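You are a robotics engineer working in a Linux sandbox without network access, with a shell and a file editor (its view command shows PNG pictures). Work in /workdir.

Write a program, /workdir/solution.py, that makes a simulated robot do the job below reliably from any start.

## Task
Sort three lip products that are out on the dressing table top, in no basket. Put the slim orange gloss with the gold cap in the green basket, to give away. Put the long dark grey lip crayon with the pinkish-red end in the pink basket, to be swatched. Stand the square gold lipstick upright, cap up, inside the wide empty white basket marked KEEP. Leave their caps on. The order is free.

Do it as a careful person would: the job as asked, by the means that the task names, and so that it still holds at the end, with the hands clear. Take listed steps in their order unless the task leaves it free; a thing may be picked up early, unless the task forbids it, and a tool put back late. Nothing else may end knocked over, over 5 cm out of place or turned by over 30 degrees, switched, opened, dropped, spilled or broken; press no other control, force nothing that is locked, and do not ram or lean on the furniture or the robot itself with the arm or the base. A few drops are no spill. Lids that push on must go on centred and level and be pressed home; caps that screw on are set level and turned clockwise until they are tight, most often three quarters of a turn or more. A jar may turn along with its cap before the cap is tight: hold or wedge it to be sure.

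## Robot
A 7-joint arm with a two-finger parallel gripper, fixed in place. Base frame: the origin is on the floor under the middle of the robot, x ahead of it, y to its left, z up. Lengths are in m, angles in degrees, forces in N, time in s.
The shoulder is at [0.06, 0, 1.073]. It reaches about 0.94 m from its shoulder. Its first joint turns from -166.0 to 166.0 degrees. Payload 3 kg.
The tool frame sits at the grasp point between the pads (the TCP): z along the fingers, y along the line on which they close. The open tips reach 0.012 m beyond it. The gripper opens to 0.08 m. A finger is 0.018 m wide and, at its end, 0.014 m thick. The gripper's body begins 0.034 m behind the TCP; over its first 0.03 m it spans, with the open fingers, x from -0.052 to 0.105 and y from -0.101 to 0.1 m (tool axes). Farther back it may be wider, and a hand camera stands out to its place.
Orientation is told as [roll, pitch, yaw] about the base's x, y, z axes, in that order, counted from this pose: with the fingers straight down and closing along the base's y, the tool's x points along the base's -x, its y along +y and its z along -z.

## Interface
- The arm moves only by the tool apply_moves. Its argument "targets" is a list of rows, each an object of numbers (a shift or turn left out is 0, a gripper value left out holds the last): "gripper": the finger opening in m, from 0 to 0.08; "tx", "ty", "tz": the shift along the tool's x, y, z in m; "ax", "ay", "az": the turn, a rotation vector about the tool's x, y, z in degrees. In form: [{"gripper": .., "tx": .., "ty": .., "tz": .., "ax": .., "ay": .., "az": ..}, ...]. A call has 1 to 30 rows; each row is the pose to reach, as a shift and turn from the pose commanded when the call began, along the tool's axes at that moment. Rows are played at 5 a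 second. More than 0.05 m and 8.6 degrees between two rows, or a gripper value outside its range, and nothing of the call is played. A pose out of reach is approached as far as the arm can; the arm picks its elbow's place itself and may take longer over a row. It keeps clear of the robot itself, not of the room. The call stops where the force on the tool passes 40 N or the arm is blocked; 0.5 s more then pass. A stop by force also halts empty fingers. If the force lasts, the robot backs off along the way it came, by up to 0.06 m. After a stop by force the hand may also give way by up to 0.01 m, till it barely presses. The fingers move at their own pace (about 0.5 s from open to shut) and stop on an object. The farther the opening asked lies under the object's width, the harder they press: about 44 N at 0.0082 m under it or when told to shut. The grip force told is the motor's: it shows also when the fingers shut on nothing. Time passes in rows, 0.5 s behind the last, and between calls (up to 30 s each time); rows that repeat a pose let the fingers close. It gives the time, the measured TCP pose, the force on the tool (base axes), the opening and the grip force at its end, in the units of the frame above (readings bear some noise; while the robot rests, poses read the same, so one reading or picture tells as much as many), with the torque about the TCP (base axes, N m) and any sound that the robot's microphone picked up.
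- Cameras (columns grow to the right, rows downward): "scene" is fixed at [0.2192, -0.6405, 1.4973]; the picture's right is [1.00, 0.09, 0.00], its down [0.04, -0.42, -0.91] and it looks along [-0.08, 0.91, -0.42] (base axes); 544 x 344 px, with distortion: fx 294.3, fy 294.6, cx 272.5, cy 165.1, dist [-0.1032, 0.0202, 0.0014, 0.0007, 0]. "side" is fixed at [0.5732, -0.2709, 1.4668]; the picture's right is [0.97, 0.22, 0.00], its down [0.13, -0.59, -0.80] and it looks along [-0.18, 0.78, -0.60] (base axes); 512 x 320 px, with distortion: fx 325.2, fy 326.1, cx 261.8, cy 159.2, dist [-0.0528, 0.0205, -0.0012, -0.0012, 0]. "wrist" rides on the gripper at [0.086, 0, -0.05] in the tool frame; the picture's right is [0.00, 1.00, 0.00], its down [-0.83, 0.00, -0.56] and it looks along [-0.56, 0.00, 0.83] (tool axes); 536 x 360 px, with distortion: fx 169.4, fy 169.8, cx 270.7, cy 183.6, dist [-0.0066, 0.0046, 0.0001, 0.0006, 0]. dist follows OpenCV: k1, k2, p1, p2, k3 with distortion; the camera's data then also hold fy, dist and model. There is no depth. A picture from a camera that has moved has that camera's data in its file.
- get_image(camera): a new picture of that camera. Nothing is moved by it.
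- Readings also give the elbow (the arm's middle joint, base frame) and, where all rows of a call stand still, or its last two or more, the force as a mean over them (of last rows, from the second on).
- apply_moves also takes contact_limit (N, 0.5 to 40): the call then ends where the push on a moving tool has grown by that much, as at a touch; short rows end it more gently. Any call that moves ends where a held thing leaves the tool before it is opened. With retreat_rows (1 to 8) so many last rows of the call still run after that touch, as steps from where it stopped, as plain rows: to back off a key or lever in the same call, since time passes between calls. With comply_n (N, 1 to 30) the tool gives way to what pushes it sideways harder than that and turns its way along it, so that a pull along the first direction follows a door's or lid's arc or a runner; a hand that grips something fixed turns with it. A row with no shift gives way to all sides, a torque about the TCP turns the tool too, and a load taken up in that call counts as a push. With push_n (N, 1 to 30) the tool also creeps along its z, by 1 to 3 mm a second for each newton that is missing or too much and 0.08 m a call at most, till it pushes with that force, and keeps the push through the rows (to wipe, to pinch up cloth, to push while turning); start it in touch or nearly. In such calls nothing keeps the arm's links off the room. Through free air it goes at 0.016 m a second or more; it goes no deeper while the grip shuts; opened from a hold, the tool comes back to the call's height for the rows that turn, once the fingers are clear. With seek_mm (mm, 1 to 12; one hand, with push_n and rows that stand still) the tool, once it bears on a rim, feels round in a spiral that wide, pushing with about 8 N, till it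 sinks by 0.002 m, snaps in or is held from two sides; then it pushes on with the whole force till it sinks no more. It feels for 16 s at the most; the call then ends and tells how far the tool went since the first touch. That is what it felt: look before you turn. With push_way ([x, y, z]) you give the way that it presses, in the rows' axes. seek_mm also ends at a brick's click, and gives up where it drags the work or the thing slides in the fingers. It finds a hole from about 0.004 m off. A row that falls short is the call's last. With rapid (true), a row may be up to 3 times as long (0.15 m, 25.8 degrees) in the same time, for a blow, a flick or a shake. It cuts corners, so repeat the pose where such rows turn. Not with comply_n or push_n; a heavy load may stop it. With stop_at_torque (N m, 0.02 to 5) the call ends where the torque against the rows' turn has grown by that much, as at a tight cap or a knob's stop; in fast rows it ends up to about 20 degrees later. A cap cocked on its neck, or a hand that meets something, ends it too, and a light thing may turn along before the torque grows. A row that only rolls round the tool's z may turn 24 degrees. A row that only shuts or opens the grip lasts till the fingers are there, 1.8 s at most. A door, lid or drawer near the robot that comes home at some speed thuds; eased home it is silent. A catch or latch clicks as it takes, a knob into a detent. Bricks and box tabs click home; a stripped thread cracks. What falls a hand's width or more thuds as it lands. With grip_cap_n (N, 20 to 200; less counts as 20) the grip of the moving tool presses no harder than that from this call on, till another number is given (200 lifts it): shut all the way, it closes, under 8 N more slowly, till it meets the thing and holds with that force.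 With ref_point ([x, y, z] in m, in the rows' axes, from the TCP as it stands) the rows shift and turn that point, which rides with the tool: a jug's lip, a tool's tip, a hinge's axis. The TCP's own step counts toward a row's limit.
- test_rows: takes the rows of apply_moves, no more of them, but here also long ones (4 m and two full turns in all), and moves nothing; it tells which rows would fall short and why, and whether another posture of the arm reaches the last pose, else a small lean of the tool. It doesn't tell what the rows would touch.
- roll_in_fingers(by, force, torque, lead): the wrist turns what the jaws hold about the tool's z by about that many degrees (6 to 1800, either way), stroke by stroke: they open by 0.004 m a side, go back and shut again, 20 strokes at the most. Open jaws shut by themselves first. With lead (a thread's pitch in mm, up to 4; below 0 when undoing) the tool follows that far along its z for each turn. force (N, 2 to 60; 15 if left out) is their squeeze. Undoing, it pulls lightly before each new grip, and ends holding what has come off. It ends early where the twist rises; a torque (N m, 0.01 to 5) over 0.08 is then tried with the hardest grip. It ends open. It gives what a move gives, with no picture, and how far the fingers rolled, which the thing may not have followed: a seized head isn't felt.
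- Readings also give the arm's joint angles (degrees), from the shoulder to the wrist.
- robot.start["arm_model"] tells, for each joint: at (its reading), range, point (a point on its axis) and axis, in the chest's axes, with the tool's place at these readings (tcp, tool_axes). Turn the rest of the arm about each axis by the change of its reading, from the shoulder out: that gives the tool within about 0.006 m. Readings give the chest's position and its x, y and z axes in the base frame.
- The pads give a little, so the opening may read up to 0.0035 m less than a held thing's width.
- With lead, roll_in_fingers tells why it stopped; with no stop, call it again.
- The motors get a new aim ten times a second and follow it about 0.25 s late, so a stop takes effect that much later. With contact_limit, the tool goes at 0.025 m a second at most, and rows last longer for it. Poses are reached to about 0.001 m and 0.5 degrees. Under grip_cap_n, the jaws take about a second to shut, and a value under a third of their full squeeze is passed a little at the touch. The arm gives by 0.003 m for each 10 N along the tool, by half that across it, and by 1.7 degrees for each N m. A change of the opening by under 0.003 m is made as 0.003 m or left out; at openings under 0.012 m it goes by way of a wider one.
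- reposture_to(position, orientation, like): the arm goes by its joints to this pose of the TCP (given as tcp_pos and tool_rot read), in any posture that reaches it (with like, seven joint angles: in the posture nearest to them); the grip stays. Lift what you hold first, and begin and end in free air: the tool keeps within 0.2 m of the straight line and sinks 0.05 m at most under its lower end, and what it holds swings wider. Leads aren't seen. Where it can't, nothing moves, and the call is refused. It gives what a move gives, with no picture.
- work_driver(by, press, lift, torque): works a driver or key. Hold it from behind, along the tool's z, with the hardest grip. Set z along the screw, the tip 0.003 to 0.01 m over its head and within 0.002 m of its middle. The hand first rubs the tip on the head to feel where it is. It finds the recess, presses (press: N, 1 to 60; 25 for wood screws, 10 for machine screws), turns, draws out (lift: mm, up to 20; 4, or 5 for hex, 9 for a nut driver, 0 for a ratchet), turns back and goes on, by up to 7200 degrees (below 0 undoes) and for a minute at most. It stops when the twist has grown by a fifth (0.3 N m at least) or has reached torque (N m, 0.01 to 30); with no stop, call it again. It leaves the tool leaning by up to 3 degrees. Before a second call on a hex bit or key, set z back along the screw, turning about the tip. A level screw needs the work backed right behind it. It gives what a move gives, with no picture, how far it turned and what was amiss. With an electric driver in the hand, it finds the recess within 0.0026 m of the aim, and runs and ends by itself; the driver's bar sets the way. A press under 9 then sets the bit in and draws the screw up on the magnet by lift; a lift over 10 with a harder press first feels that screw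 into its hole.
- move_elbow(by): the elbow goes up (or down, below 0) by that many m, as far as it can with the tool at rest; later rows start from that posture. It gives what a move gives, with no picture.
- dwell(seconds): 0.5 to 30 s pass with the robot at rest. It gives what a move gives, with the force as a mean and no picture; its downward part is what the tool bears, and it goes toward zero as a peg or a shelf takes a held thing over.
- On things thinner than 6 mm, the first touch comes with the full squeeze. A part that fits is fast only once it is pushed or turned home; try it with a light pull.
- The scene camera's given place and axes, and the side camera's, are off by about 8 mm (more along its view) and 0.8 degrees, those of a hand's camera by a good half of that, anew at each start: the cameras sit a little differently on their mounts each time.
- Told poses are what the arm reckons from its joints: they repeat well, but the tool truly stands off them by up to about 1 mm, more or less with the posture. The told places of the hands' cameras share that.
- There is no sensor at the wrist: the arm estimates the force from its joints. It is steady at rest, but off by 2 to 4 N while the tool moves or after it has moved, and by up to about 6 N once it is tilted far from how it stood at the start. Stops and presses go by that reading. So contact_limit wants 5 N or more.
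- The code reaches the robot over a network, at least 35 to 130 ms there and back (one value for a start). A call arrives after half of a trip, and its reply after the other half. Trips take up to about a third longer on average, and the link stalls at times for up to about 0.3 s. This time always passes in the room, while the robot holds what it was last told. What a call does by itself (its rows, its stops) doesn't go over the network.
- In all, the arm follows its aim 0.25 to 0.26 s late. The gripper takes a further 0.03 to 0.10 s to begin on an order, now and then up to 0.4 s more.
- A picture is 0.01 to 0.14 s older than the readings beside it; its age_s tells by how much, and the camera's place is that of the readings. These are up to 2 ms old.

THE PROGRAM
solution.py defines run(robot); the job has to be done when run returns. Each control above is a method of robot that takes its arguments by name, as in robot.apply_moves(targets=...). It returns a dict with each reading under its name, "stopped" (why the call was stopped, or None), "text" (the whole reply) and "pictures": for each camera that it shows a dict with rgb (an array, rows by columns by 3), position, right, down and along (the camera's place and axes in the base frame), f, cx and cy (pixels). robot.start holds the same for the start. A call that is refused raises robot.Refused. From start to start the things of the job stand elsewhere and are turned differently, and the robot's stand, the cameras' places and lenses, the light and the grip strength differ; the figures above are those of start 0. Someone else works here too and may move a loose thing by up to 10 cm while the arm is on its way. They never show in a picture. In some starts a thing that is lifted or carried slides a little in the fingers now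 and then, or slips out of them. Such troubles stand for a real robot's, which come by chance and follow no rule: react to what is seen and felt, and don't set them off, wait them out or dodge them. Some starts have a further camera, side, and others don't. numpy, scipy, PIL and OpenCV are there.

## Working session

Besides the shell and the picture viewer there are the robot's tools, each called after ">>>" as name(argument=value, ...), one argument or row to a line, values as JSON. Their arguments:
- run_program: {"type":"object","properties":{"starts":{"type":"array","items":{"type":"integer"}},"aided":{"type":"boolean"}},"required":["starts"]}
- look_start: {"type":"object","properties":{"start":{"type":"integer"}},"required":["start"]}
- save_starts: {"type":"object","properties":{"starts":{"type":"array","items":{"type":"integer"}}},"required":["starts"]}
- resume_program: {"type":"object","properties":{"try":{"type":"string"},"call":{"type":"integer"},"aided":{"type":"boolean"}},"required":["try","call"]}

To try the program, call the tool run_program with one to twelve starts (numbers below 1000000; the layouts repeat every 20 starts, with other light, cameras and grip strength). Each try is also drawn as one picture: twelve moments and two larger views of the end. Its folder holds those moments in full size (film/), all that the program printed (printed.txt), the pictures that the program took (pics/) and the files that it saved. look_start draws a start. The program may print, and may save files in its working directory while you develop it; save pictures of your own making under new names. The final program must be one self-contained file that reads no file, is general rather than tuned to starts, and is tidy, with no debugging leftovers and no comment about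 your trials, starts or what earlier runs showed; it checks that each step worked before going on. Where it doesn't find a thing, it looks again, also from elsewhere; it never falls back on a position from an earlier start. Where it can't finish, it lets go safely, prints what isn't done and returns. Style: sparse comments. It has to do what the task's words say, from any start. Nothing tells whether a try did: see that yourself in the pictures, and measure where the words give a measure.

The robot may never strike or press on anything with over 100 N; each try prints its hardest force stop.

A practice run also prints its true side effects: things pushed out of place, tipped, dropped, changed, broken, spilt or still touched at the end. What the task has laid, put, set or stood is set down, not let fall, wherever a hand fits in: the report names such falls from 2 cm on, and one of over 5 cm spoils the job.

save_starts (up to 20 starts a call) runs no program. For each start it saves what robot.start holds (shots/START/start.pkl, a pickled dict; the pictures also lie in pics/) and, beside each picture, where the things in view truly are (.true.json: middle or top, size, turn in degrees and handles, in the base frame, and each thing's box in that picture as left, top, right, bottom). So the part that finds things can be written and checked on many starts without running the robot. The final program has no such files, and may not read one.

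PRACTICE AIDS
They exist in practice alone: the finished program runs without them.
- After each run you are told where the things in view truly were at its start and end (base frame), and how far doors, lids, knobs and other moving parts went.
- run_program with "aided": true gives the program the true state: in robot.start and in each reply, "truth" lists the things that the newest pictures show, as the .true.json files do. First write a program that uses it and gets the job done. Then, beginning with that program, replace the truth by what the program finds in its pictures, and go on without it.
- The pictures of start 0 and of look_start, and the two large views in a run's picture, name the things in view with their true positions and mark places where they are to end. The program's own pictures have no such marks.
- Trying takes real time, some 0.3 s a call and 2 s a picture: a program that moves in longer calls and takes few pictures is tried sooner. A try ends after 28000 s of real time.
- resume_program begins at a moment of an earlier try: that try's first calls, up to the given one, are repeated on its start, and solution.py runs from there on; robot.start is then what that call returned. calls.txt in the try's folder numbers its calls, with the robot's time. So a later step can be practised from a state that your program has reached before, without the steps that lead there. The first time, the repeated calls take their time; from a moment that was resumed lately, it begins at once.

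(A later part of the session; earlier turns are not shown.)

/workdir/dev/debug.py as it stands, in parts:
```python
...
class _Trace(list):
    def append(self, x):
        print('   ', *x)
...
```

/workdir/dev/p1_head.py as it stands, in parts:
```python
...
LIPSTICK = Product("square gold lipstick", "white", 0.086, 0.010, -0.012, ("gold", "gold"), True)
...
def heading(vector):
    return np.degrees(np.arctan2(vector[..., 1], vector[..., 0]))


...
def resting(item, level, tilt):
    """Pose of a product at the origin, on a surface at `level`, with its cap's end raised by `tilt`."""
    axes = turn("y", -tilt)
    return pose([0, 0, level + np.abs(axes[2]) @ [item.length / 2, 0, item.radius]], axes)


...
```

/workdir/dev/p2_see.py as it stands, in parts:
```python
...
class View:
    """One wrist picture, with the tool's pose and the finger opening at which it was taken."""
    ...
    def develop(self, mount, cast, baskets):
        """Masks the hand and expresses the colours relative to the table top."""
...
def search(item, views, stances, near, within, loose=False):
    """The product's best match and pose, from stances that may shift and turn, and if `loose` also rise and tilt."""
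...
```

>>> run_program(
  starts=[200,201,202,203,204,205,206,207,208,209,210,211],
  aided=true,
)

```text
start 200: the program ran to its end; ended at 240 s after 128 calls; force stops 0; side effects: none; picture: runs/022_start200/film.png
truly, at the start (base frame, m): lip gloss middle [0.259, 0.653, 0.757], turned -47.0 degrees; give away basket top [0.696, 0.327, 0.752], turned 19.0 degrees; lip crayon middle [0.346, 0.6, 0.757], turned -45.0 degrees; to swatch basket top [-0.018, 0.881, 0.752], turned 120.0 degrees; square lipstick middle [0.389, 0.502, 0.765], turned -45.0 degrees; keep basket top [0.529, 0.67, 0.752], turned -45.0 degrees; square lipstick cap middle [0.389, 0.502, 0.809], turned -45.0 degrees; give away basket middle [0.696, 0.327, 0.778], turned 19.0 degrees
truly, at the end (base frame, m): lip gloss middle [0.683, 0.322, 0.76], turned -71.0 degrees; give away basket top [0.696, 0.326, 0.752], turned 19.0 degrees; lip crayon middle [0.001, 0.841, 0.76], turned 31.0 degrees; to swatch basket top [-0.02, 0.88, 0.752], turned 119.0 degrees; square lipstick middle [0.513, 0.662, 0.768], turned -104.0 degrees; keep basket top [0.53, 0.671, 0.752], turned -45.0 degrees; give away basket middle [0.696, 0.326, 0.778], turned 19.0 degrees; square lipstick cap middle [0.513, 0.662, 0.811], turned -104.0 degrees; lip gloss wand cap middle [0.703, 0.328, 0.76], turned -71.0 degrees; keep basket middle [0.53, 0.671, 0.778], turned -45.0 degrees
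truly, parts that move: cooler door turns from 0 (shut) to 115 (open) degrees: 0 at the start, 0 to 0 on the way, 0 at the end; right unit top drawer slides from 0 (shut) to 400 (open) mm: 0 at the start, 0 to 0 on the way, 0 at the end; parcel scale tare button slides from 0 (shut) to 2 (open) mm: -0 at the start, -0 to -0 on the way, -0 at the end; lipstick carton flap turns from 0 (shut) to 170 (open) degrees: -0 at the start, -0 to -0 on the way, -0 at the end; lipstick carton flap turns from 0 (shut) to 170 (open) degrees: -0 at the start, -0 to -0 on the way, -0 at the end; lipstick twist barrel turns from 0 (shut) to 360 (open) degrees: -0 at the start, -0 to -0 on the way, -0 at the end; lipstick twist barrel turns from 0 (shut) to 360 (open) degrees: -0 at the start, -0 to -0 on the way, -0 at the end; make-up remover spray trigger turns from 0 (shut) to 20 (open) degrees: -0 at the start, -0 to -0 on the way, -0 at the end
no setbacks  cpu 70

start 201: the program ran to its end; ended at 247 s after 128 calls; force stops 0; side effects: none; picture: runs/022_start201/film.png
truly, at the start (base frame, m): lip gloss middle [0.295, 0.689, 0.757], turned -47.0 degrees; give away basket top [0.635, 0.413, 0.752], turned -141.0 degrees; lip crayon middle [0.381, 0.636, 0.757], turned -45.0 degrees; to swatch basket top [0.167, 0.774, 0.752], turned -147.0 degrees; square lipstick middle [0.424, 0.537, 0.765], turned -45.0 degrees; keep basket top [0.564, 0.706, 0.752], turned -45.0 degrees; to swatch basket middle [0.167, 0.774, 0.778], turned -147.0 degrees; square lipstick cap middle [0.424, 0.537, 0.809], turned -45.0 degrees; lip gloss wand cap middle [0.31, 0.702, 0.757], turned -47.0 degrees
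truly, at the end (base frame, m): lip gloss middle [0.623, 0.403, 0.76], turned -51.0 degrees; give away basket top [0.635, 0.413, 0.752], turned -141.0 degrees; lip crayon middle [0.145, 0.761, 0.76], turned 122.0 degrees; to swatch basket top [0.166, 0.774, 0.752], turned -147.0 degrees; square lipstick middle [0.553, 0.654, 0.768], turned -120.0 degrees; keep basket top [0.564, 0.706, 0.752], turned -45.0 degrees; give away basket middle [0.635, 0.413, 0.778], turned -141.0 degrees; lip gloss wand cap middle [0.638, 0.416, 0.76], turned -51.0 degrees; square lipstick cap middle [0.553, 0.654, 0.811], turned -120.0 degrees
truly, parts that move: lipstick carton flap turns from 0 (shut) to 170 (open) degrees: -0 at the start, -0 to -0 on the way, -0 at the end; lipstick carton flap turns from 0 (shut) to 170 (open) degrees: -0 at the start, -0 to -0 on the way, -0 at the end; parcel scale tare button slides from 0 (shut) to 2 (open) mm: -0 at the start, -0 to -0 on the way, -0 at the end; cooler door turns from 0 (shut) to 115 (open) degrees: 0 at the start, 0 to 0 on the way, 0 at the end; right unit top drawer slides from 0 (shut) to 400 (open) mm: 0 at the start, 0 to 0 on the way, 0 at the end; make-up remover spray trigger turns from 0 (shut) to 20 (open) degrees: -0 at the start, -0 to -0 on the way, -0 at the end; lipstick carton flap turns from 0 (shut) to 170 (open) degrees: -0 at the start, -0 to -0 on the way, -0 at the end; lipstick twist barrel turns from 0 (shut) to 360 (open) degrees: -0 at the start, -0 to -0 on the way, -0 at the end
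no setbacks  cpu 69

start 202: the program ran to its end; ended at 240 s after 125 calls; force stops 0; side effects: none; picture: runs/022_start202/film.png
truly, at the start (base frame, m): lip gloss middle [0.365, 0.618, 0.757], turned -47.0 degrees; give away basket top [0.645, 0.246, 0.752], turned 138.0 degrees; lip crayon middle [0.451, 0.565, 0.757], turned -45.0 degrees; to swatch basket top [0.167, 0.759, 0.752], turned -31.0 degrees; square lipstick middle [0.495, 0.467, 0.765], turned -45.0 degrees; keep basket top [0.635, 0.635, 0.752], turned -45.0 degrees; square lipstick cap middle [0.495, 0.467, 0.809], turned -45.0 degrees; give away basket middle [0.645, 0.246, 0.778], turned 138.0 degrees; lip crayon cap middle [0.479, 0.593, 0.757], turned -45.0 degrees
truly, at the end (base frame, m): lip gloss middle [0.654, 0.237, 0.76], turned 48.0 degrees; give away basket top [0.645, 0.246, 0.752], turned 138.0 degrees; lip crayon middle [0.142, 0.773, 0.76], turned 59.0 degrees; to swatch basket top [0.167, 0.759, 0.752], turned -31.0 degrees; square lipstick middle [0.604, 0.61, 0.768], turned -104.0 degrees; keep basket top [0.635, 0.636, 0.752], turned -45.0 degrees; lip gloss wand cap middle [0.639, 0.251, 0.76], turned 48.0 degrees; give away basket middle [0.645, 0.246, 0.778], turned 138.0 degrees; square lipstick cap middle [0.604, 0.61, 0.811], turned -104.0 degrees
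truly, parts that move: cooler door turns from 0 (shut) to 115 (open) degrees: 0 at the start, 0 to 0 on the way, 0 at the end; right unit top drawer slides from 0 (shut) to 400 (open) mm: 0 at the start, 0 to 0 on the way, 0 at the end; parcel scale tare button slides from 0 (shut) to 2 (open) mm: -0 at the start, -0 to -0 on the way, -0 at the end; lipstick carton flap turns from 0 (shut) to 170 (open) degrees: -0 at the start, -0 to -0 on the way, -0 at the end; lipstick carton flap turns from 0 (shut) to 170 (open) degrees: -0 at the start, -0 to -0 on the way, -0 at the end; make-up remover spray trigger turns from 0 (shut) to 20 (open) degrees: -0 at the start, -0 to -0 on the way, -0 at the end; lipstick carton flap turns from 0 (shut) to 170 (open) degrees: -0 at the start, -0 to -0 on the way, -0 at the end; lipstick twist barrel turns from 0 (shut) to 360 (open) degrees: -0 at the start, -0 to -0 on the way, -0 at the end
no setbacks  cpu 75

start 203: the program ran to its end; ended at 257 s after 134 calls; force stops 0; side effects: none; picture: runs/022_start203/film.png
truly, at the start (base frame, m): lip gloss middle [0.259, 0.653, 0.757], turned -47.0 degrees; give away basket top [0.74, 0.371, 0.752], turned -49.0 degrees; lip crayon middle [0.346, 0.6, 0.757], turned -45.0 degrees; to swatch basket top [0.092, 0.774, 0.752], turned 2.0 degrees; square lipstick middle [0.389, 0.502, 0.765], turned -45.0 degrees; keep basket top [0.529, 0.67, 0.752], turned -45.0 degrees; square lipstick cap middle [0.389, 0.502, 0.809], turned -45.0 degrees; lip crayon cap middle [0.373, 0.628, 0.757], turned -45.0 degrees; lip gloss wand cap middle [0.274, 0.667, 0.757], turned -47.0 degrees; keep basket middle [0.529, 0.67, 0.778], turned -45.0 degrees
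truly, at the end (base frame, m): lip gloss middle [0.735, 0.374, 0.76], turned 41.0 degrees; give away basket top [0.74, 0.371, 0.752], turned -49.0 degrees; lip crayon middle [0.064, 0.768, 0.76], turned 94.0 degrees; to swatch basket top [0.092, 0.773, 0.752], turned 2.0 degrees; square lipstick middle [0.513, 0.658, 0.768], turned -105.0 degrees; keep basket top [0.53, 0.671, 0.752], turned -45.0 degrees; square lipstick cap middle [0.513, 0.658, 0.811], turned -105.0 degrees; lip gloss wand cap middle [0.722, 0.389, 0.76], turned 41.0 degrees; give away basket middle [0.74, 0.371, 0.778], turned -49.0 degrees; keep basket middle [0.53, 0.671, 0.778], turned -45.0 degrees
truly, parts that move: lipstick carton flap turns from 0 (shut) to 170 (open) degrees: -0 at the start, -0 to -0 on the way, -0 at the end; lipstick twist barrel turns from 0 (shut) to 360 (open) degrees: -0 at the start, -0 to -0 on the way, -0 at the end; lipstick carton flap turns from 0 (shut) to 170 (open) degrees: -0 at the start, -0 to -0 on the way, -0 at the end; lipstick twist barrel turns from 0 (shut) to 360 (open) degrees: -0 at the start, -0 to -0 on the way, -0 at the end; parcel scale tare button slides from 0 (shut) to 2 (open) mm: -0 at the start, -0 to -0 on the way, -0 at the end; cooler door turns from 0 (shut) to 115 (open) degrees: 0 at the start, 0 to 0 on the way, 0 at the end; right unit top drawer slides from 0 (shut) to 400 (open) mm: 0 at the start, 0 to 0 on the way, 0 at the end; make-up remover spray trigger turns from 0 (shut) to 20 (open) degrees: -0 at the start, -0 to -0 on the way, -0 at the end
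no setbacks  cpu 92

start 204: the program ran to its end; ended at 252 s after 137 calls; force stops 0; side effects: none; picture: runs/022_start204/film.png
truly, at the start (base frame, m): lip gloss middle [0.295, 0.618, 0.757], turned -47.0 degrees; give away basket top [0.722, 0.353, 0.752], turned 49.0 degrees; lip crayon middle [0.381, 0.565, 0.757], turned -45.0 degrees; to swatch basket top [0.034, 0.734, 0.752], turned 133.0 degrees; square lipstick middle [0.424, 0.467, 0.765], turned -45.0 degrees; keep basket top [0.564, 0.635, 0.752], turned -45.0 degrees; square lipstick cap middle [0.424, 0.467, 0.809], turned -45.0 degrees; give away basket middle [0.722, 0.353, 0.778], turned 49.0 degrees
truly, at the end (base frame, m): lip gloss middle [0.714, 0.345, 0.76], turned -41.0 degrees; give away basket top [0.722, 0.353, 0.752], turned 49.0 degrees; lip crayon middle [0.051, 0.712, 0.76], turned 41.0 degrees; to swatch basket top [0.033, 0.733, 0.752], turned 132.0 degrees; square lipstick middle [0.55, 0.619, 0.768], turned -90.0 degrees; keep basket top [0.565, 0.636, 0.752], turned -45.0 degrees; square lipstick cap middle [0.55, 0.619, 0.811], turned -90.0 degrees; give away basket middle [0.722, 0.353, 0.778], turned 49.0 degrees; keep basket middle [0.565, 0.636, 0.778], turned -45.0 degrees; lip gloss wand cap middle [0.727, 0.36, 0.76], turned -41.0 degrees
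truly, parts that move: cooler door turns from 0 (shut) to 115 (open) degrees: 0 at the start, 0 to 0 on the way, 0 at the end; right unit top drawer slides from 0 (shut) to 400 (open) mm: 0 at the start, 0 to 0 on the way, 0 at the end; parcel scale tare button slides from 0 (shut) to 2 (open) mm: -0 at the start, -0 to -0 on the way, -0 at the end; lipstick carton flap turns from 0 (shut) to 170 (open) degrees: -0 at the start, -0 to -0 on the way, -0 at the end; lipstick carton flap turns from 0 (shut) to 170 (open) degrees: -0 at the start, -0 to -0 on the way, -0 at the end; lipstick twist barrel turns from 0 (shut) to 360 (open) degrees: -0 at the start, -0 to -0 on the way, -0 at the end; lipstick twist barrel turns from 0 (shut) to 360 (open) degrees: -0 at the start, -0 to -0 on the way, -0 at the end; make-up remover spray trigger turns from 0 (shut) to 20 (open) degrees: -0 at the start, -0 to -0 on the way, -0 at the end
no setbacks  cpu 66

start 205: the program ran to its end; ended at 263 s after 150 calls; force stops 0; side effects: none; picture: runs/022_start205/film.png
truly, at the start (base frame, m): lip gloss middle [0.259, 0.653, 0.757], turned -47.0 degrees; give away basket top [0.639, 0.326, 0.752], turned -178.0 degrees; lip crayon middle [0.346, 0.6, 0.757], turned -45.0 degrees; to swatch basket top [0.077, 0.742, 0.752], turned 130.0 degrees; square lipstick middle [0.389, 0.502, 0.765], turned -45.0 degrees; keep basket top [0.529, 0.67, 0.752], turned -45.0 degrees; square lipstick cap middle [0.389, 0.502, 0.809], turned -45.0 degrees; lip crayon cap middle [0.373, 0.628, 0.757], turned -45.0 degrees
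truly, at the end (base frame, m): lip gloss middle [0.624, 0.324, 0.76], turned -89.0 degrees; give away basket top [0.64, 0.325, 0.752], turned -178.0 degrees; lip crayon middle [0.096, 0.716, 0.76], turned 40.0 degrees; to swatch basket top [0.077, 0.742, 0.752], turned 130.0 degrees; square lipstick middle [0.515, 0.656, 0.768], turned -106.0 degrees; keep basket top [0.529, 0.671, 0.752], turned -45.0 degrees; give away basket middle [0.64, 0.325, 0.778], turned -178.0 degrees; lip gloss wand cap middle [0.644, 0.325, 0.76], turned -89.0 degrees; square lipstick cap middle [0.515, 0.656, 0.811], turned -106.0 degrees; keep basket middle [0.529, 0.671, 0.778], turned -45.0 degrees
truly, parts that move: lipstick carton flap turns from 0 (shut) to 170 (open) degrees: -0 at the start, -0 to -0 on the way, -0 at the end; lipstick carton flap turns from 0 (shut) to 170 (open) degrees: -0 at the start, -0 to -0 on the way, -0 at the end; parcel scale tare button slides from 0 (shut) to 2 (open) mm: -0 at the start, -0 to -0 on the way, -0 at the end; cooler door turns from 0 (shut) to 115 (open) degrees: 0 at the start, 0 to 0 on the way, 0 at the end; right unit top drawer slides from 0 (shut) to 400 (open) mm: 0 at the start, 0 to 0 on the way, 0 at the end; make-up remover spray trigger turns from 0 (shut) to 20 (open) degrees: -0 at the start, -0 to -0 on the way, -0 at the end; lipstick carton flap turns from 0 (shut) to 170 (open) degrees: -0 at the start, -0 to -0 on the way, -0 at the end; lipstick twist barrel turns from 0 (shut) to 360 (open) degrees: -0 at the start, -0 to -0 on the way, -0 at the end
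The dark grey lip crayon: it slipped out.  cpu 80

start 206: the program ran to its end; ended at 260 s after 143 calls; force stops 0; side effects: none; picture: runs/022_start206/film.png
truly, at the start (base frame, m): lip gloss middle [0.259, 0.583, 0.757], turned -47.0 degrees; give away basket top [0.661, 0.268, 0.752], turned 18.0 degrees; lip crayon middle [0.345, 0.53, 0.757], turned -45.0 degrees; to swatch basket top [0.092, 0.677, 0.752], turned 119.0 degrees; square lipstick middle [0.389, 0.431, 0.765], turned -45.0 degrees; keep basket top [0.529, 0.6, 0.752], turned -45.0 degrees; square lipstick cap middle [0.389, 0.431, 0.809], turned -45.0 degrees; lip gloss wand cap middle [0.274, 0.596, 0.757], turned -47.0 degrees; to swatch basket middle [0.092, 0.677, 0.778], turned 119.0 degrees; lip crayon cap middle [0.373, 0.557, 0.757], turned -45.0 degrees
truly, at the end (base frame, m): lip gloss middle [0.645, 0.263, 0.76], turned -72.0 degrees; give away basket top [0.661, 0.268, 0.752], turned 18.0 degrees; lip crayon middle [0.105, 0.651, 0.76], turned 29.0 degrees; to swatch basket top [0.092, 0.676, 0.752], turned 119.0 degrees; square lipstick middle [0.528, 0.596, 0.768], turned -90.0 degrees; keep basket top [0.529, 0.601, 0.752], turned -45.0 degrees; square lipstick cap middle [0.528, 0.596, 0.811], turned -90.0 degrees; give away basket middle [0.661, 0.268, 0.778], turned 18.0 degrees; keep basket middle [0.529, 0.601, 0.778], turned -45.0 degrees; lip gloss wand cap middle [0.664, 0.269, 0.76], turned -72.0 degrees
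truly, parts that move: lipstick carton flap turns from 0 (shut) to 170 (open) degrees: -0 at the start, -0 to -0 on the way, -0 at the end; lipstick carton flap turns from 0 (shut) to 170 (open) degrees: -0 at the start, -0 to -0 on the way, -0 at the end; lipstick carton flap turns from 0 (shut) to 170 (open) degrees: -0 at the start, -0 to -0 on the way, -0 at the end; parcel scale tare button slides from 0 (shut) to 2 (open) mm: -0 at the start, -0 to -0 on the way, -0 at the end; cooler door turns from 0 (shut) to 115 (open) degrees: 0 at the start, 0 to 0 on the way, 0 at the end; right unit top drawer slides from 0 (shut) to 400 (open) mm: 0 at the start, 0 to 0 on the way, 0 at the end; make-up remover spray trigger turns from 0 (shut) to 20 (open) degrees: -0 at the start, -0 to -0 on the way, -0 at the end; lipstick twist barrel turns from 0 (shut) to 360 (open) degrees: -0 at the start, -0 to -0 on the way, -0 at the end
no setbacks  cpu 77

start 207: the program ran to its end; ended at 268 s after 140 calls; force stops 0; side effects: none; picture: runs/022_start207/film.png
truly, at the start (base frame, m): lip gloss middle [0.259, 0.583, 0.757], turned -47.0 degrees; give away basket top [0.625, 0.264, 0.752], turned 8.0 degrees; lip crayon middle [0.346, 0.529, 0.757], turned -45.0 degrees; to swatch basket top [0.059, 0.727, 0.752], turned 25.0 degrees; square lipstick middle [0.389, 0.431, 0.765], turned -45.0 degrees; keep basket top [0.529, 0.6, 0.752], turned -45.0 degrees; square lipstick cap middle [0.389, 0.431, 0.809], turned -45.0 degrees; lip crayon cap middle [0.373, 0.557, 0.757], turned -45.0 degrees; lip gloss wand cap middle [0.274, 0.596, 0.757], turned -47.0 degrees; keep basket middle [0.529, 0.6, 0.778], turned -45.0 degrees; round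 liquid lipstick wand cap middle [0.303, 0.772, 0.758], turned -94.0 degrees; round liquid lipstick middle [0.281, 0.774, 0.758], turned -94.0 degrees; to swatch basket middle [0.059, 0.727, 0.778], turned 25.0 degrees; give away basket middle [0.625, 0.264, 0.778], turned 8.0 degrees; lipstick carton flap middle [0.22, 0.853, 0.832], turned to -0.0 degrees (shut 0.0, open 170.0)
truly, at the end (base frame, m): lip gloss middle [0.612, 0.261, 0.76], turned -84.0 degrees; give away basket top [0.625, 0.263, 0.752], turned 8.0 degrees; lip crayon middle [0.035, 0.714, 0.76], turned 118.0 degrees; to swatch basket top [0.059, 0.727, 0.752], turned 26.0 degrees; square lipstick middle [0.527, 0.597, 0.768], turned -75.0 degrees; keep basket top [0.529, 0.6, 0.752], turned -45.0 degrees; square lipstick cap middle [0.527, 0.597, 0.811], turned -75.0 degrees; give away basket middle [0.625, 0.263, 0.778], turned 8.0 degrees; lip gloss wand cap middle [0.632, 0.263, 0.76], turned -84.0 degrees; keep basket middle [0.529, 0.6, 0.778], turned -45.0 degrees
truly, parts that move: lipstick carton flap turns from 0 (shut) to 170 (open) degrees: -0 at the start, -0 to -0 on the way, -0 at the end; lipstick carton flap turns from 0 (shut) to 170 (open) degrees: -0 at the start, -0 to -0 on the way, -0 at the end; lipstick carton flap turns from 0 (shut) to 170 (open) degrees: -0 at the start, -0 to -0 on the way, -0 at the end; parcel scale tare button slides from 0 (shut) to 2 (open) mm: -0 at the start, -0 to -0 on the way, -0 at the end; cooler door turns from 0 (shut) to 115 (open) degrees: 0 at the start, 0 to 0 on the way, 0 at the end; right unit top drawer slides from 0 (shut) to 400 (open) mm: 0 at the start, 0 to 0 on the way, 0 at the end; make-up remover spray trigger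 turns from 0 (shut) to 20 (open) degrees: -0 at the start, -0 to -0 on the way, -0 at the end; lipstick twist barrel turns from 0 (shut) to 360 (open) degrees: -0 at the start, -0 to -0 on the way, -0 at the end
no setbacks  cpu 81

start 208: the program ran to its end; ended at 367 s after 189 calls; force stops 0; side effects: none; picture: runs/022_start208/film.png
truly, at the start (base frame, m): lip gloss middle [0.33, 0.654, 0.757], turned -47.0 degrees; give away basket top [0.643, 0.333, 0.752], turned -39.0 degrees; lip crayon middle [0.416, 0.6, 0.757], turned -45.0 degrees; to swatch basket top [0.13, 0.829, 0.752], turned 112.0 degrees; square lipstick middle [0.459, 0.502, 0.765], turned -45.0 degrees; keep basket top [0.599, 0.671, 0.752], turned -45.0 degrees; square lipstick cap middle [0.459, 0.502, 0.809], turned -45.0 degrees; give away basket middle [0.643, 0.333, 0.778], turned -39.0 degrees
truly, at the end (base frame, m): lip gloss middle [0.652, 0.324, 0.76], turned 53.0 degrees; give away basket top [0.642, 0.333, 0.752], turned -39.0 degrees; lip crayon middle [0.144, 0.791, 0.76], turned 21.0 degrees; to swatch basket top [0.13, 0.829, 0.752], turned 112.0 degrees; square lipstick middle [0.567, 0.646, 0.768], turned -120.0 degrees; keep basket top [0.6, 0.671, 0.752], turned -45.0 degrees; lip gloss wand cap middle [0.636, 0.336, 0.76], turned 53.0 degrees; give away basket middle [0.642, 0.333, 0.778], turned -39.0 degrees; square lipstick cap middle [0.567, 0.646, 0.811], turned -120.0 degrees
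truly, parts that move: cooler door turns from 0 (shut) to 115 (open) degrees: 0 at the start, 0 to 0 on the way, 0 at the end; right unit top drawer slides from 0 (shut) to 400 (open) mm: 0 at the start, 0 to 0 on the way, 0 at the end; parcel scale tare button slides from 0 (shut) to 2 (open) mm: -0 at the start, -0 to -0 on the way, -0 at the end; lipstick carton flap turns from 0 (shut) to 170 (open) degrees: -0 at the start, -0 to -0 on the way, -0 at the end; lipstick carton flap turns from 0 (shut) to 170 (open) degrees: -0 at the start, -0 to -0 on the way, -0 at the end; lipstick carton flap turns from 0 (shut) to 170 (open) degrees: -0 at the start, -0 to -0 on the way, -0 at the end; make-up remover spray trigger turns from 0 (shut) to 20 (open) degrees: -0 at the start, -0 to -0 on the way, -0 at the end; lipstick twist barrel turns from 0 (shut) to 360 (open) degrees: -0 at the start, -0 to -0 on the way, -0 at the end
The square gold lipstick: the fingers did not close squarely on it.
The square gold lipstick: the fingers did not close squarely on it.  cpu 113

start 209: the program ran to its end; ended at 310 s after 166 calls; force stops 0; side effects: none; picture: runs/022_start209/film.png
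truly, at the start (base frame, m): lip gloss middle [0.365, 0.618, 0.757], turned -47.0 degrees; give away basket top [0.747, 0.22, 0.752], turned 65.0 degrees; lip crayon middle [0.452, 0.565, 0.757], turned -45.0 degrees; to swatch basket top [0.149, 0.767, 0.752], turned -1.0 degrees; square lipstick middle [0.495, 0.467, 0.765], turned -45.0 degrees; keep basket top [0.674, 0.523, 0.752], turned 113.0 degrees; square lipstick cap middle [0.495, 0.467, 0.809], turned -45.0 degrees; lip crayon cap middle [0.479, 0.592, 0.757], turned -45.0 degrees; lip gloss wand cap middle [0.38, 0.632, 0.757], turned -47.0 degrees; keep basket middle [0.674, 0.523, 0.778], turned 113.0 degrees
truly, at the end (base frame, m): lip gloss middle [0.741, 0.21, 0.76], turned -24.0 degrees; give away basket top [0.747, 0.22, 0.752], turned 65.0 degrees; lip crayon middle [0.126, 0.766, 0.76], turned -91.0 degrees; to swatch basket top [0.149, 0.767, 0.752], turned -1.0 degrees; square lipstick middle [0.656, 0.514, 0.768], turned -112.0 degrees; keep basket top [0.674, 0.523, 0.752], turned 113.0 degrees; square lipstick cap middle [0.656, 0.514, 0.811], turned -112.0 degrees; keep basket middle [0.674, 0.523, 0.778], turned 113.0 degrees
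truly, parts that move: lipstick carton flap turns from 0 (shut) to 170 (open) degrees: -0 at the start, -0 to -0 on the way, -0 at the end; lipstick carton flap turns from 0 (shut) to 170 (open) degrees: -0 at the start, -0 to -0 on the way, -0 at the end; parcel scale tare button slides from 0 (shut) to 2 (open) mm: -0 at the start, -0 to -0 on the way, -0 at the end; cooler door turns from 0 (shut) to 115 (open) degrees: 0 at the start, 0 to 0 on the way, 0 at the end; right unit top drawer slides from 0 (shut) to 400 (open) mm: 0 at the start, 0 to 0 on the way, 0 at the end; lipstick carton flap turns from 0 (shut) to 170 (open) degrees: -0 at the start, -0 to -0 on the way, -0 at the end; lipstick twist barrel turns from 0 (shut) to 360 (open) degrees: -0 at the start, -0 to -0 on the way, -0 at the end; lipstick twist barrel turns from 0 (shut) to 360 (open) degrees: -0 at the start, -0 to -0 on the way, -0 at the end
The dark grey lip crayon: stopped in row 4: the held thing left the tool; the commanded pose is now the measured one.  cpu 87

start 210: the program ran to its end; ended at 236 s after 122 calls; force stops 0; side effects: none; picture: runs/022_start210/film.png
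truly, at the start (base frame, m): lip gloss middle [0.295, 0.689, 0.757], turned -47.0 degrees; give away basket top [0.721, 0.403, 0.752], turned -113.0 degrees; lip crayon middle [0.381, 0.636, 0.757], turned -45.0 degrees; to swatch basket top [0.071, 0.841, 0.752], turned 10.0 degrees; square lipstick middle [0.424, 0.537, 0.765], turned -45.0 degrees; keep basket top [0.564, 0.706, 0.752], turned -45.0 degrees; square lipstick cap middle [0.424, 0.537, 0.809], turned -45.0 degrees; lip gloss wand cap middle [0.31, 0.702, 0.757], turned -47.0 degrees; lip crayon cap middle [0.408, 0.663, 0.757], turned -45.0 degrees
truly, at the end (base frame, m): lip gloss middle [0.707, 0.375, 0.76], turned -21.0 degrees; give away basket top [0.72, 0.404, 0.752], turned -113.0 degrees; lip crayon middle [0.024, 0.838, 0.76], turned -76.0 degrees; to swatch basket top [0.071, 0.84, 0.752], turned 11.0 degrees; square lipstick middle [0.554, 0.66, 0.768], turned -121.0 degrees; keep basket top [0.565, 0.706, 0.752], turned -45.0 degrees; square lipstick cap middle [0.554, 0.66, 0.811], turned -121.0 degrees; give away basket middle [0.72, 0.404, 0.778], turned -113.0 degrees; lip gloss wand cap middle [0.715, 0.394, 0.76], turned -21.0 degrees
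truly, parts that move: lipstick carton flap turns from 0 (shut) to 170 (open) degrees: -0 at the start, -0 to -0 on the way, -0 at the end; lipstick carton flap turns from 0 (shut) to 170 (open) degrees: -0 at the start, -0 to -0 on the way, -0 at the end; parcel scale tare button slides from 0 (shut) to 2 (open) mm: -0 at the start, -0 to -0 on the way, -0 at the end; cooler door turns from 0 (shut) to 115 (open) degrees: 0 at the start, 0 to 0 on the way, 0 at the end; right unit top drawer slides from 0 (shut) to 400 (open) mm: 0 at the start, 0 to 0 on the way, 0 at the end; make-up remover spray trigger turns from 0 (shut) to 20 (open) degrees: -0 at the start, -0 to -0 on the way, -0 at the end; lipstick carton flap turns from 0 (shut) to 170 (open) degrees: -0 at the start, -0 to -0 on the way, -0 at the end; lipstick twist barrel turns from 0 (shut) to 360 (open) degrees: -0 at the start, -0 to -0 on the way, -0 at the end
no setbacks  cpu 67

start 211: the program ran to its end; ended at 1872 s after 914 calls; force stops 0; side effects: none; picture: runs/022_start211/film.png
truly, at the start (base frame, m): lip gloss middle [0.365, 0.618, 0.757], turned -47.0 degrees; give away basket top [0.685, 0.374, 0.752], turned -133.0 degrees; lip crayon middle [0.452, 0.565, 0.757], turned -45.0 degrees; to swatch basket top [0.175, 0.782, 0.752], turned -66.0 degrees; square lipstick middle [0.495, 0.467, 0.765], turned -45.0 degrees; keep basket top [0.635, 0.635, 0.752], turned -45.0 degrees; square lipstick cap middle [0.495, 0.467, 0.809], turned -45.0 degrees; give away basket middle [0.685, 0.374, 0.778], turned -133.0 degrees; lip crayon cap middle [0.479, 0.592, 0.757], turned -45.0 degrees
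truly, at the end (base frame, m): lip gloss middle [0.365, 0.618, 0.757], turned -47.0 degrees; give away basket top [0.685, 0.374, 0.752], turned -133.0 degrees; lip crayon middle [0.186, 0.755, 0.76], turned 23.0 degrees; to swatch basket top [0.175, 0.781, 0.752], turned -66.0 degrees; square lipstick middle [0.606, 0.607, 0.768], turned -106.0 degrees; keep basket top [0.635, 0.635, 0.752], turned -45.0 degrees; give away basket middle [0.685, 0.374, 0.778], turned -133.0 degrees; square lipstick cap middle [0.606, 0.607, 0.811], turned -106.0 degrees; lip gloss wand cap middle [0.38, 0.632, 0.757], turned -47.0 degrees
truly, parts that move: cooler door turns from 0 (shut) to 115 (open) degrees: 0 at the start, 0 to 0 on the way, 0 at the end; right unit top drawer slides from 0 (shut) to 400 (open) mm: 0 at the start, 0 to 0 on the way, 0 at the end; lipstick carton flap turns from 0 (shut) to 170 (open) degrees: -0 at the start, -0 to -0 on the way, -0 at the end; lipstick carton flap turns from 0 (shut) to 170 (open) degrees: -0 at the start, -0 to -0 on the way, -0 at the end; make-up remover spray trigger turns from 0 (shut) to 20 (open) degrees: -0 at the start, -0 to -0 on the way, -0 at the end; parcel scale tare button slides from 0 (shut) to 2 (open) mm: -0 at the start, -0 to -0 on the way, -0 at the end; lipstick carton flap turns from 0 (shut) to 170 (open) degrees: -0 at the start, -0 to -0 on the way, -0 at the end; lipstick twist barrel turns from 0 (shut) to 360 (open) degrees: -0 at the start, -0 to -0 on the way, -0 at the end
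The orange gloss: its place stays uncertain.
The orange gloss: its place stays uncertain.
The orange gloss: its place stays uncertain.
The orange gloss: its place stays uncertain.
The orange gloss: its place stays uncertain.
The orange gloss: its place stays uncertain.
The orange gloss: its place stays uncertain.
The orange gloss: its place stays uncertain.
The orange gloss: its place stays uncertain.
Not done: the orange gloss is not in the green basket as asked (its place stays uncertain).  cpu 712
```

```bash
cd /workdir
grep -n 'take orange' runs/022_start211/trace.txt | head -2; n=$(grep -n 'take orange' runs/022_start211/trace.txt | head -1 | cut -d: -f1); sed -n "$n,+50p" runs/022_start211/trace.txt | cut -c1-170; echo ======; sed -n 1,110p runs/022_start208/trace.txt | cut -c1-170 | sed -n 16,110p
```

```text
129:>> take orange gloss
228:>> take orange gloss
>> take orange gloss
97 apply 1  t=175.8 [0.1814, 0.7301, 0.9097] [-0.2, -0.1, 50.6] F [-1.4, 0.5, 0.2] w 0.0368  
98 apply 8  t=177.9 [0.3738, 0.6255, 0.8739] [0.3, -17.7, 42.6] F [-1.7, -0.6, 0.0] w 0.0368  
100 picture 23
    orange gloss 0.7 1.0 False [0.374 0.625 0.757] [0.74 0.68 0.  ]
    confirm pink 0.24 [0.0028 2.2117]
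101 apply 8  t=182.4 [0.1665, 0.7325, 0.91] [-0.1, -0.1, 51.5] F [-2.2, 0.5, 1.1] w 0.0368  
103 picture 24
104 apply 11  t=186.2 [0.167, 0.7325, 0.9097] [-0.3, 0.1, 127.0] F [0.0, 1.5, -0.4] w 0.0368  
106 picture 25
    pink 1.07 0.79 0.76
107 apply 15  t=197.3 [0.3735, 0.6263, 0.8745] [0.4, -17.8, 42.4] F [-1.6, 1.2, 2.1] w 0.0368  
109 picture 26
    orange gloss 0.72 1.0 False [0.375 0.626 0.757] [0.74 0.68 0.  ]
    confirm pink 0.28 [0.0011 1.3629]
110 apply 8  t=201.4 [0.1681, 0.7319, 0.9083] [-0.5, 0.0, 51.6] F [-0.7, -0.5, 3.4] w 0.0368  
112 picture 27
113 apply 11  t=205.3 [0.1679, 0.7326, 0.9097] [-0.1, 0.1, 126.9] F [-1.3, -0.9, 0.1] w 0.0368  
115 picture 28
    pink 1.04 0.8 0.76
116 apply 15  t=215.1 [0.3749, 0.6264, 0.8741] [0.3, -17.9, 42.2] F [-3.9, 0.6, 0.3] w 0.0368  
118 picture 29
    orange gloss 0.75 1.0 False [0.377 0.628 0.757] [0.74 0.68 0.  ]
    confirm pink 0.24 [0.0031 2.3282]
119 apply 8  t=219.1 [0.1662, 0.731, 0.909] [-0.3, 0.1, 51.5] F [0.0, 1.5, -0.7] w 0.0368  
121 picture 30
122 apply 11  t=223.0 [0.1676, 0.7326, 0.91] [-0.1, 0.0, 127.3] F [-2.9, 0.1, 0.0] w 0.0368  
124 picture 31
    pink 1.09 0.79 0.77
125 apply 15  t=231.6 [0.3767, 0.6276, 0.8744] [0.0, -17.7, 42.4] F [-2.7, 1.2, 0.2] w 0.0368  
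127 picture 32
    orange gloss 0.74 1.0 False [0.377 0.628 0.757] [0.73 0.68 0.  ]
    confirm pink 0.16 [0.0008 1.3392]
128 apply 8  t=235.6 [0.1674, 0.732, 0.9099] [0.1, -0.1, 51.7] F [-2.0, -0.6, 0.2] w 0.0368  
130 picture 33
131 apply 11  t=239.4 [0.1676, 0.7322, 0.9093] [0.0, 0.1, 126.6] F [-2.6, 1.2, 0.7] w 0.0368  
133 picture 34
    pink 1.06 0.8 0.78
134 apply 15  t=250.2 [0.3772, 0.6287, 0.8745] [0.4, -18.3, 42.5] F [-2.3, 1.3, 2.0] w 0.0368  
136 picture 35
    orange gloss 0.75 1.0 False [0.377 0.628 0.757] [0.74 0.68 0.  ]
    confirm pink 0.19 [0.0019 1.725 ]
137 apply 8  t=254.3 [0.1667, 0.7316, 0.9091] [-0.4, 0.5, 51.8] F [-0.7, -0.6, 0.1] w 0.0368  
139 picture 36
140 apply 11  t=258.1 [0.1664, 0.7322, 0.9102] [-0.3, -0.1, 127.2] F [-1.9, -0.1, -1.0] w 0.0368  
142 picture 37
    pink 1.07 0.79 0.77
143 apply 15  t=269.2 [0.377, 0.6276, 0.8746] [-0.3, -17.7, 42.7] F [-1.4, 1.6, -1.0] w 0.0368  
145 picture 38
    orange gloss 0.73 1.0 False [0.377 0.628 0.757] [0.74 0.68 0.  ]
    confirm pink 0.16 [0.0007 1.319 ]
======
    pink 1.36 0.78 0.82
    white 0.67 0.65 0.93
    level 0.7497
    square gold lipstick 0.67 0.98 False [0.459 0.504 0.793] [0. 0. 1.]
    square gold lipstick 0.69 0.98 False [0.459 0.505 0.793] [-0.  0.  1.]
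    square gold lipstick 0.67 0.98 False [0.46  0.504 0.793] [-0.  0.  1.]
    square gold lipstick 0.69 0.98 False [0.459 0.505 0.793] [0. 0. 1.]
    dark grey lip crayon 0.64 0.95 False [0.418 0.604 0.757] [0.7  0.71 0.  ]
    dark grey lip crayon 0.64 0.95 False [0.418 0.604 0.757] [0.7  0.71 0.  ]
    dark grey lip crayon 0.64 0.95 False [0.418 0.604 0.757] [0.7  0.71 0.  ]
    dark grey lip crayon 0.64 0.95 False [0.418 0.604 0.757] [0.7  0.71 0.  ]
    orange gloss 0.53 1.0 False [0.338 0.662 0.757] [0.73 0.69 0.  ]
    orange gloss 0.53 1.0 False [0.338 0.662 0.757] [0.73 0.69 0.  ]
    orange gloss 0.53 1.0 False [0.338 0.662 0.757] [0.73 0.69 0.  ]
    orange gloss 0.53 1.0 False [0.337 0.661 0.757] [0.73 0.69 0.  ]
>> take square gold lipstick
20 apply 1  t=56.3 [0.0825, 0.6596, 1.0195] [-0.1, 10.0, 87.7] F [0.4, 0.2, 0.1] w 0.052  
21 apply 15  t=59.8 [0.4603, 0.5069, 0.8745] [0.1, -18.2, 108.3] F [-1.4, 0.3, 0.6] w 0.052  
23 picture 6
    square gold lipstick 0.87 0.85 False [0.46  0.504 0.793] [0. 0. 1.]
24 apply 1  t=62.0 [0.4588, 0.5036, 0.8746] [0.0, -18.1, 108.2] F [0.2, 0.9, 0.6] w 0.052  
25 apply 2 8 t=64.4 [0.4598, 0.5036, 0.8283] [0.0, -18.1, 107.7] F [0.5, 0.4, 1.3] w 0.052  
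26 apply 13 5 t=67.5 [0.46, 0.5037, 0.8116] [0.0, -17.8, 108.0] F [0.4, -1.0, 1.3] w 0.052  
27 apply 1  t=68.5 [0.46, 0.5037, 0.8116] [0.0, -17.8, 108.0] F [0.1, -0.8, 1.1] w 0.0239  
28 apply 1  t=69.4 [0.46, 0.5037, 0.8116] [0.0, -17.8, 108.0] F [0.3, -0.9, 1.0] w 0.0517  
The square gold lipstick: the fingers did not close squarely on it.
>> recover square gold lipstick
29 apply 3  t=70.6 [0.4598, 0.5036, 0.8735] [0.0, -17.7, 108.0] F [-1.2, -0.4, 0.8] w 0.0517  
>> survey
30 apply 1  t=71.5 [0.4599, 0.5037, 0.8736] [0.0, -17.7, 108.0] F [-1.1, -0.5, 0.8] w 0.0798  
31 apply 15  t=75.0 [0.0833, 0.6593, 1.0204] [0.0, 9.9, 88.2] F [0.0, -0.7, -0.1] w 0.0798  
33 picture 7
34 apply 10  t=78.7 [0.2572, 0.6077, 0.9899] [0.2, 5.0, 26.5] F [0.0, 0.0, 0.6] w 0.0798  
36 picture 8
37 apply 15  t=83.3 [0.3702, 0.5375, 1.04] [0.2, 25.3, 105.1] F [-0.3, 0.2, -1.3] w 0.0798  
39 picture 9
40 apply 16  t=88.2 [0.5186, 0.4754, 1.0195] [-0.1, -10.1, 30.9] F [1.3, 1.0, 0.6] w 0.0798  
42 picture 10
43 apply 11  t=92.2 [0.5798, 0.3378, 0.9891] [0.1, 9.8, 83.1] F [0.6, 0.9, 0.9] w 0.0798  
45 picture 11
46 apply 11  t=96.1 [0.6879, 0.2046, 1.02] [-0.1, 15.1, 18.2] F [0.1, -0.5, -0.3] w 0.0798  
48 picture 12
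    green 1.34 0.77 0.69
    pink 1.34 0.76 0.84
    white 0.67 0.66 0.93
    square gold lipstick 0.68 0.98 False [0.46  0.504 0.793] [0. 0. 1.]
    square gold lipstick 0.68 0.98 False [0.46  0.504 0.793] [-0.  0.  1.]
    square gold lipstick 0.68 0.98 False [0.46  0.504 0.793] [0. 0. 1.]
    square gold lipstick 0.71 0.99 False [0.46  0.505 0.793] [0. 0. 1.]
>> take square gold lipstick
49 apply 1  t=115.5 [0.6884, 0.2038, 1.0198] [-0.1, 15.1, 18.1] F [-0.3, -1.0, 0.7] w 0.0517  
50 apply 19  t=119.8 [0.4601, 0.5055, 0.8753] [-0.1, -18.1, 110.9] F [-0.3, -0.9, -0.7] w 0.0517  
52 picture 13
    square gold lipstick 0.87 0.85 False [0.46  0.504 0.793] [0. 0. 1.]
53 apply 1  t=122.1 [0.4604, 0.5037, 0.8742] [0.0, -18.0, 111.0] F [-0.7, -0.1, 0.3] w 0.0517  
54 apply 2 8 t=124.5 [0.4601, 0.504, 0.8287] [0.0, -18.0, 111.0] F [-2.2, 0.1, 1.6] w 0.0517  
55 apply 13 5 t=127.6 [0.4602, 0.5042, 0.8105] [0.0, -18.0, 111.0] F [-0.8, -0.4, 0.7] w 0.0517  
56 apply 1  t=129.0 [0.4602, 0.5043, 0.8105] [0.0, -18.0, 111.0] F [-0.5, -0.5, 0.5] w 0.0234  
57 apply 1  t=130.0 [0.4602, 0.5044, 0.8106] [0.0, -18.0, 111.0] F [-0.7, -0.2, 0.5] w 0.0523  
The square gold lipstick: the fingers did not close squarely on it.
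>> recover square gold lipstick
58 apply 3  t=131.1 [0.4595, 0.504, 0.8744] [0.0, -18.0, 110.9] F [-0.5, -0.4, -0.4] w 0.0523  
>> survey
59 apply 1  t=132.1 [0.4596, 0.5041, 0.8745] [0.0, -18.0, 111.4] F [-0.1, -0.3, -0.3] w 0.0801  
60 apply 15  t=135.6 [0.0835, 0.6605, 1.0189] [-0.5, 10.1, 87.6] F [-0.6, -0.1, 0.2] w 0.0801  
62 picture 14
63 apply 10  t=139.3 [0.2583, 0.609, 0.9894] [0.2, 5.3, 27.1] F [-1.4, 1.0, 1.1] w 0.0801  
65 picture 15
66 apply 14  t=143.7 [0.3701, 0.5368, 1.0387] [0.3, 24.8, 105.1] F [-1.0, 0.2, -0.5] w 0.0801  
68 picture 16
69 apply 16  t=148.6 [0.518, 0.4752, 1.0204] [0.1, -10.0, 31.0] F [0.4, 0.8, 0.7] w 0.0801  
71 picture 17
72 apply 11  t=152.4 [0.5802, 0.3373, 0.9909] [0.1, 9.9, 83.2] F [-0.2, 1.2, 0.2] w 0.0801  
74 picture 18
75 apply 11  t=156.4 [0.6872, 0.2037, 1.0198] [0.0, 14.9, 17.7] F [-0.3, -0.3, 0.6] w 0.0801  
77 picture 19
    green 1.32 0.76 0.69
    pink 1.34 0.75 0.82
    white 0.66 0.66 0.94
    square gold lipstick 0.68 0.98 False [0.46  0.504 0.793] [0. 0. 1.]
    square gold lipstick 0.68 0.98 False [0.46  0.504 0.793] [0. 0. 1.]
    square gold lipstick 0.68 0.98 False [0.46  0.504 0.793] [-0.  0.  1.]
    square gold lipstick 0.68 0.98 False [0.46  0.504 0.793] [0. 0. 1.]
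>> take square gold lipstick
78 apply 1  t=179.9 [0.687, 0.2037, 1.0203] [0.0, 14.9, 17.8] F [-0.2, -0.4, -0.1] w 0.052  
79 apply 22  t=185.1 [0.4604, 0.504, 0.8731] [-0.1, -18.0, 132.7] F [0.9, -1.3, 1.2] w 0.052  
81 picture 20
    square gold lipstick 0.86 0.87 False [0.46  0.503 0.793] [-0.  0.  1.]
82 apply 1  t=187.4 [0.4601, 0.5035, 0.8739] [-0.1, -17.9, 132.7] F [0.3, -0.4, 0.8] w 0.052  
83 apply 2 8 t=189.7 [0.4594, 0.5026, 0.8288] [-0.1, -17.9, 132.7] F [-0.9, -0.5, 2.0] w 0.052  
84 apply 13 5 t=193.0 [0.4596, 0.5036, 0.8112] [0.4, -18.1, 132.5] F [0.0, -1.2, 1.7] w 0.052  
85 apply 1  t=194.1 [0.4596, 0.5036, 0.8113] [0.4, -18.1, 132.5] F [0.0, -1.1, 1.8] w 0.0192  
86 apply 4  t=195.5 [0.4591, 0.5036, 0.921] [0.4, -18.1, 132.5] F [-0.8, -1.4, -1.3] w 0.0192  
87 apply 22  t=200.6 [0.5676, 0.6438, 0.9217] [0.3, -18.0, -14.9] F [-0.1, 0.6, -0.6] w 0.019  
  TRUE square lipstick [0.567, 0.644, 0.876] 166.0 0
```

```bash
cd /workdir && cat > dev/tyaw.py <<'EOF'
import sys; sys.path.insert(0,'dev')
from inhand import *
def err(p, T): return (heading(p[:3, 2]) - T['square lipstick']['yaw'] + 45) % 90 - 45
def load(f):
    D = pickle.load(open(f, 'rb')); L = D['log']
    if len(L) < 7 or L[6]['item'] or 'square lipstick' not in L[6]['T'] or abs(L[6]['width'] - 0.052) > 0.002: return None
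    t = L[6]['T']['square lipstick']
    if t['tilt'] != 0 or np.hypot(*(L[6]['tool'][:2, 3] - t['centre'][:2])) > 0.02: return None
    return [View(o['picture'], o['tool'], o['width']).develop(*D['calibration'], L[6]['baskets']) for o in L[:7]], L[6]['T'], L[6]['level']
if __name__ == '__main__':
  for f in sorted(sum((glob.glob('runs/%s/log.pkl' % g) for g in sys.argv[1:]), [])):
    r = load(f)
    if r is None: continue
    V, T, level = r
    near = np.array(T['square lipstick']['centre']); st = [resting(LIPSTICK, level, 90)]
    out = []
    for vs in (V[:6], V[6:], V):
        p = search(LIPSTICK, vs, st, near, 0.05)[1]
        out.append(np.nan if p is None else err(p, T))
    print(f.split('/')[1], 'used %.0f' % ((heading(V[6].tool[:3, 1]) + 90) % 90 - 45), np.round(out), flush=True)
EOF
timeout 560 python3 dev/tyaw.py '014*' '016*' '017*' '018*' '019*' '02*'
```

```text
014_start38 used -1 [-0.  0. -5.]
014_start41 used -3 [ -3.  -1. -10.]
014_start47 used 2 [ 3. -0. -0.]
014_start49 used -1 [-1. -4. -4.]
014_start50 used -3 [-3.  0. -6.]
014_start58 used -2 [-2.  1. -1.]
019_start60 used -2 [-2.  1. -1.]
019_start66 used -3 [-2.  2.  1.]
019_start75 used -4 [-4. -2. -1.]
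019_start87 used -4 [-4. -0. -1.]
019_start88 used -5 [-5. -1. -9.]
021_start100 used -0 [-1. -1. -6.]
022_start200 used 7 [7. 1. 2.]
022_start201 used -6 [-6. -2. -1.]
022_start202 used -2 [-2. -0. -3.]
022_start203 used 0 [ 0.  0. -5.]
022_start204 used -3 [-3.  1. -5.]
022_start205 used -2 [-2. -5. -0.]
022_start206 used 5 [5. 2. 4.]
022_start207 used 1 [ 1. -1.  1.]
022_start208 used -27 [-27.  -3.  -1.]
022_start209 used -4 [ -4.  -1. -10.]
022_start210 used -3 [-4. -1. -7.]
022_start211 used 0 [ 0. -0. -3.]
```

```bash
cd /workdir && cat > dev/tyaw2.py <<'EOF'
import sys; sys.path.insert(0,'dev')
from inhand import *
from tyaw import err
for f in sorted(sum((glob.glob('runs/%s/log.pkl' % g) for g in sys.argv[1:]), [])):
    D = pickle.load(open(f, 'rb')); out = []
    for k, o in enumerate(D['log'][:26]):
        t = o['T'].get('square lipstick')
        if o['item'] or not t or t['tilt'] != 0 or np.hypot(*(o['tool'][:2, 3] - t['centre'][:2])) > 0.09 or o['tool'][2, 3] > 0.93: continue
        v = View(o['picture'], o['tool'], o['width']).develop(*D['calibration'], o['baskets'])
        p = search(LIPSTICK, [v], [resting(LIPSTICK, o['level'], 90)], np.array(t['centre']), 0.05)[1]
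        face = (heading(v.camera[:3, 3] - t['centre']) - t['yaw'] + 45) % 90 - 45
        out.append('%d%s view %.0f err %s' % (k, 'H' if o['width'] < 0.06 else '', face, 'none' if p is None else '%.0f' % err(p, o['T'])))
    print(f.split('/')[1], ' | '.join(out), flush=True)
EOF
timeout 560 python3 dev/tyaw2.py '014*' '015*' '016*' '017*' '02*'
```

```text
014_start38 6H view 2 err 0 | 8 view -12 err -5 | 9 view 29 err 5
014_start41 6H view -3 err -1 | 9 view -23 err 11 | 10 view 16 err 6 | 22 view 16 err 6 | 23 view -23 err 12
014_start47 6H view 1 err -0 | 8 view 41 err 3 | 9 view -20 err -6
014_start49 6H view -0 err -4 | 8 view 2 err 1 | 9 view 44 err 1
014_start50 6H view -0 err 0 | 8 view -21 err 15 | 9 view 17 err 7
014_start58 6H view -0 err 1 | 8 view -12 err -1 | 9 view 28 err 6
015_start60 6H view -1 err -0
015_start62 6H view -6 err -1 | 7 view -42 err -2 | 8 view -29 err -5 | 9H view -6 err -0 | 11 view -4 err -1 | 12 view -43 err 3
015_start66 6H view -4 err 1
015_start69 6H view -2 err -1
015_start73 6H view -5 err -1 | 11 view -20 err -7 | 12 view 23 err 6
015_start75 6H view -8 err -2 | 18 view 34 err 2 | 19 view -14 err -6
016_start61 6H view -1 err 3 | 7 view -15 err -9 | 8 view 34 err 0 | 9H view -4 err 0 | 14 view -23 err 17 | 15 view 16 err 2
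016_start63 6H view 1 err 1 | 7 view -19 err -7 | 8 view 23 err 6 | 9H view 3 err -2 | 14 view 9 err 4 | 15 view -38 err -0
016_start64 6H view 19 err 6 | 7 view 10 err 4 | 8 view -29 err -3 | 9H view 0 err 0 | 14 view 4 err 2 | 15 view -43 err 3
016_start78 9H view 0 err 2 | 14 view -13 err -7 | 15 view 27 err 6
017_start65 14 view -42 err -3 | 15 view -14 err -1 | 16H view 19 err 0
017_start67 
017_start70 22 view 37 err 1 | 23 view 4 err -1 | 24H view 18 err 26
017_start74 
017_start80 14 view 32 err 0 | 15 view 0 err 0
017_start95 10 view -38 err 0 | 11 view -18 err -4 | 12H view -43 err -3
021_start100 6H view -2 err -1 | 13 view -26 err -2 | 14 view 20 err 6
022_start200 6H view 9 err 1 | 14 view 6 err 2 | 15 view -36 err 0
022_start201 6H view -8 err -2 | 12 view -22 err 18 | 13 view 14 err 1
022_start202 6H view -1 err -0 | 12 view -3 err -1 | 13 view -44 err 0
022_start203 6H view -1 err 0 | 14 view 7 err 3 | 15 view -39 err 0
022_start204 6H view -2 err 1 | 14 view -10 err -3 | 15 view 32 err 3
022_start205 6H view 1 err -5 | 15 view 10 err 5 | 16 view -35 err 36
022_start206 6H view 8 err 2 | 16 view 1 err 5 | 17 view 29 err 6
022_start207 6H view 3 err -1 | 16 view -13 err -4 | 17 view 13 err 5
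022_start208 6H view -23 err -3 | 13H view -20 err -4 | 20H view 1 err 2
022_start209 6H view -3 err -1 | 15 view 2 err 1 | 16 view 44 err -4
022_start210 6H view -3 err -1 | 12 view -22 err 11 | 13 view 17 err 7
022_start211 6H view 2 err -0 | 13 view -1 err 1 | 14 view -41 err 2
```

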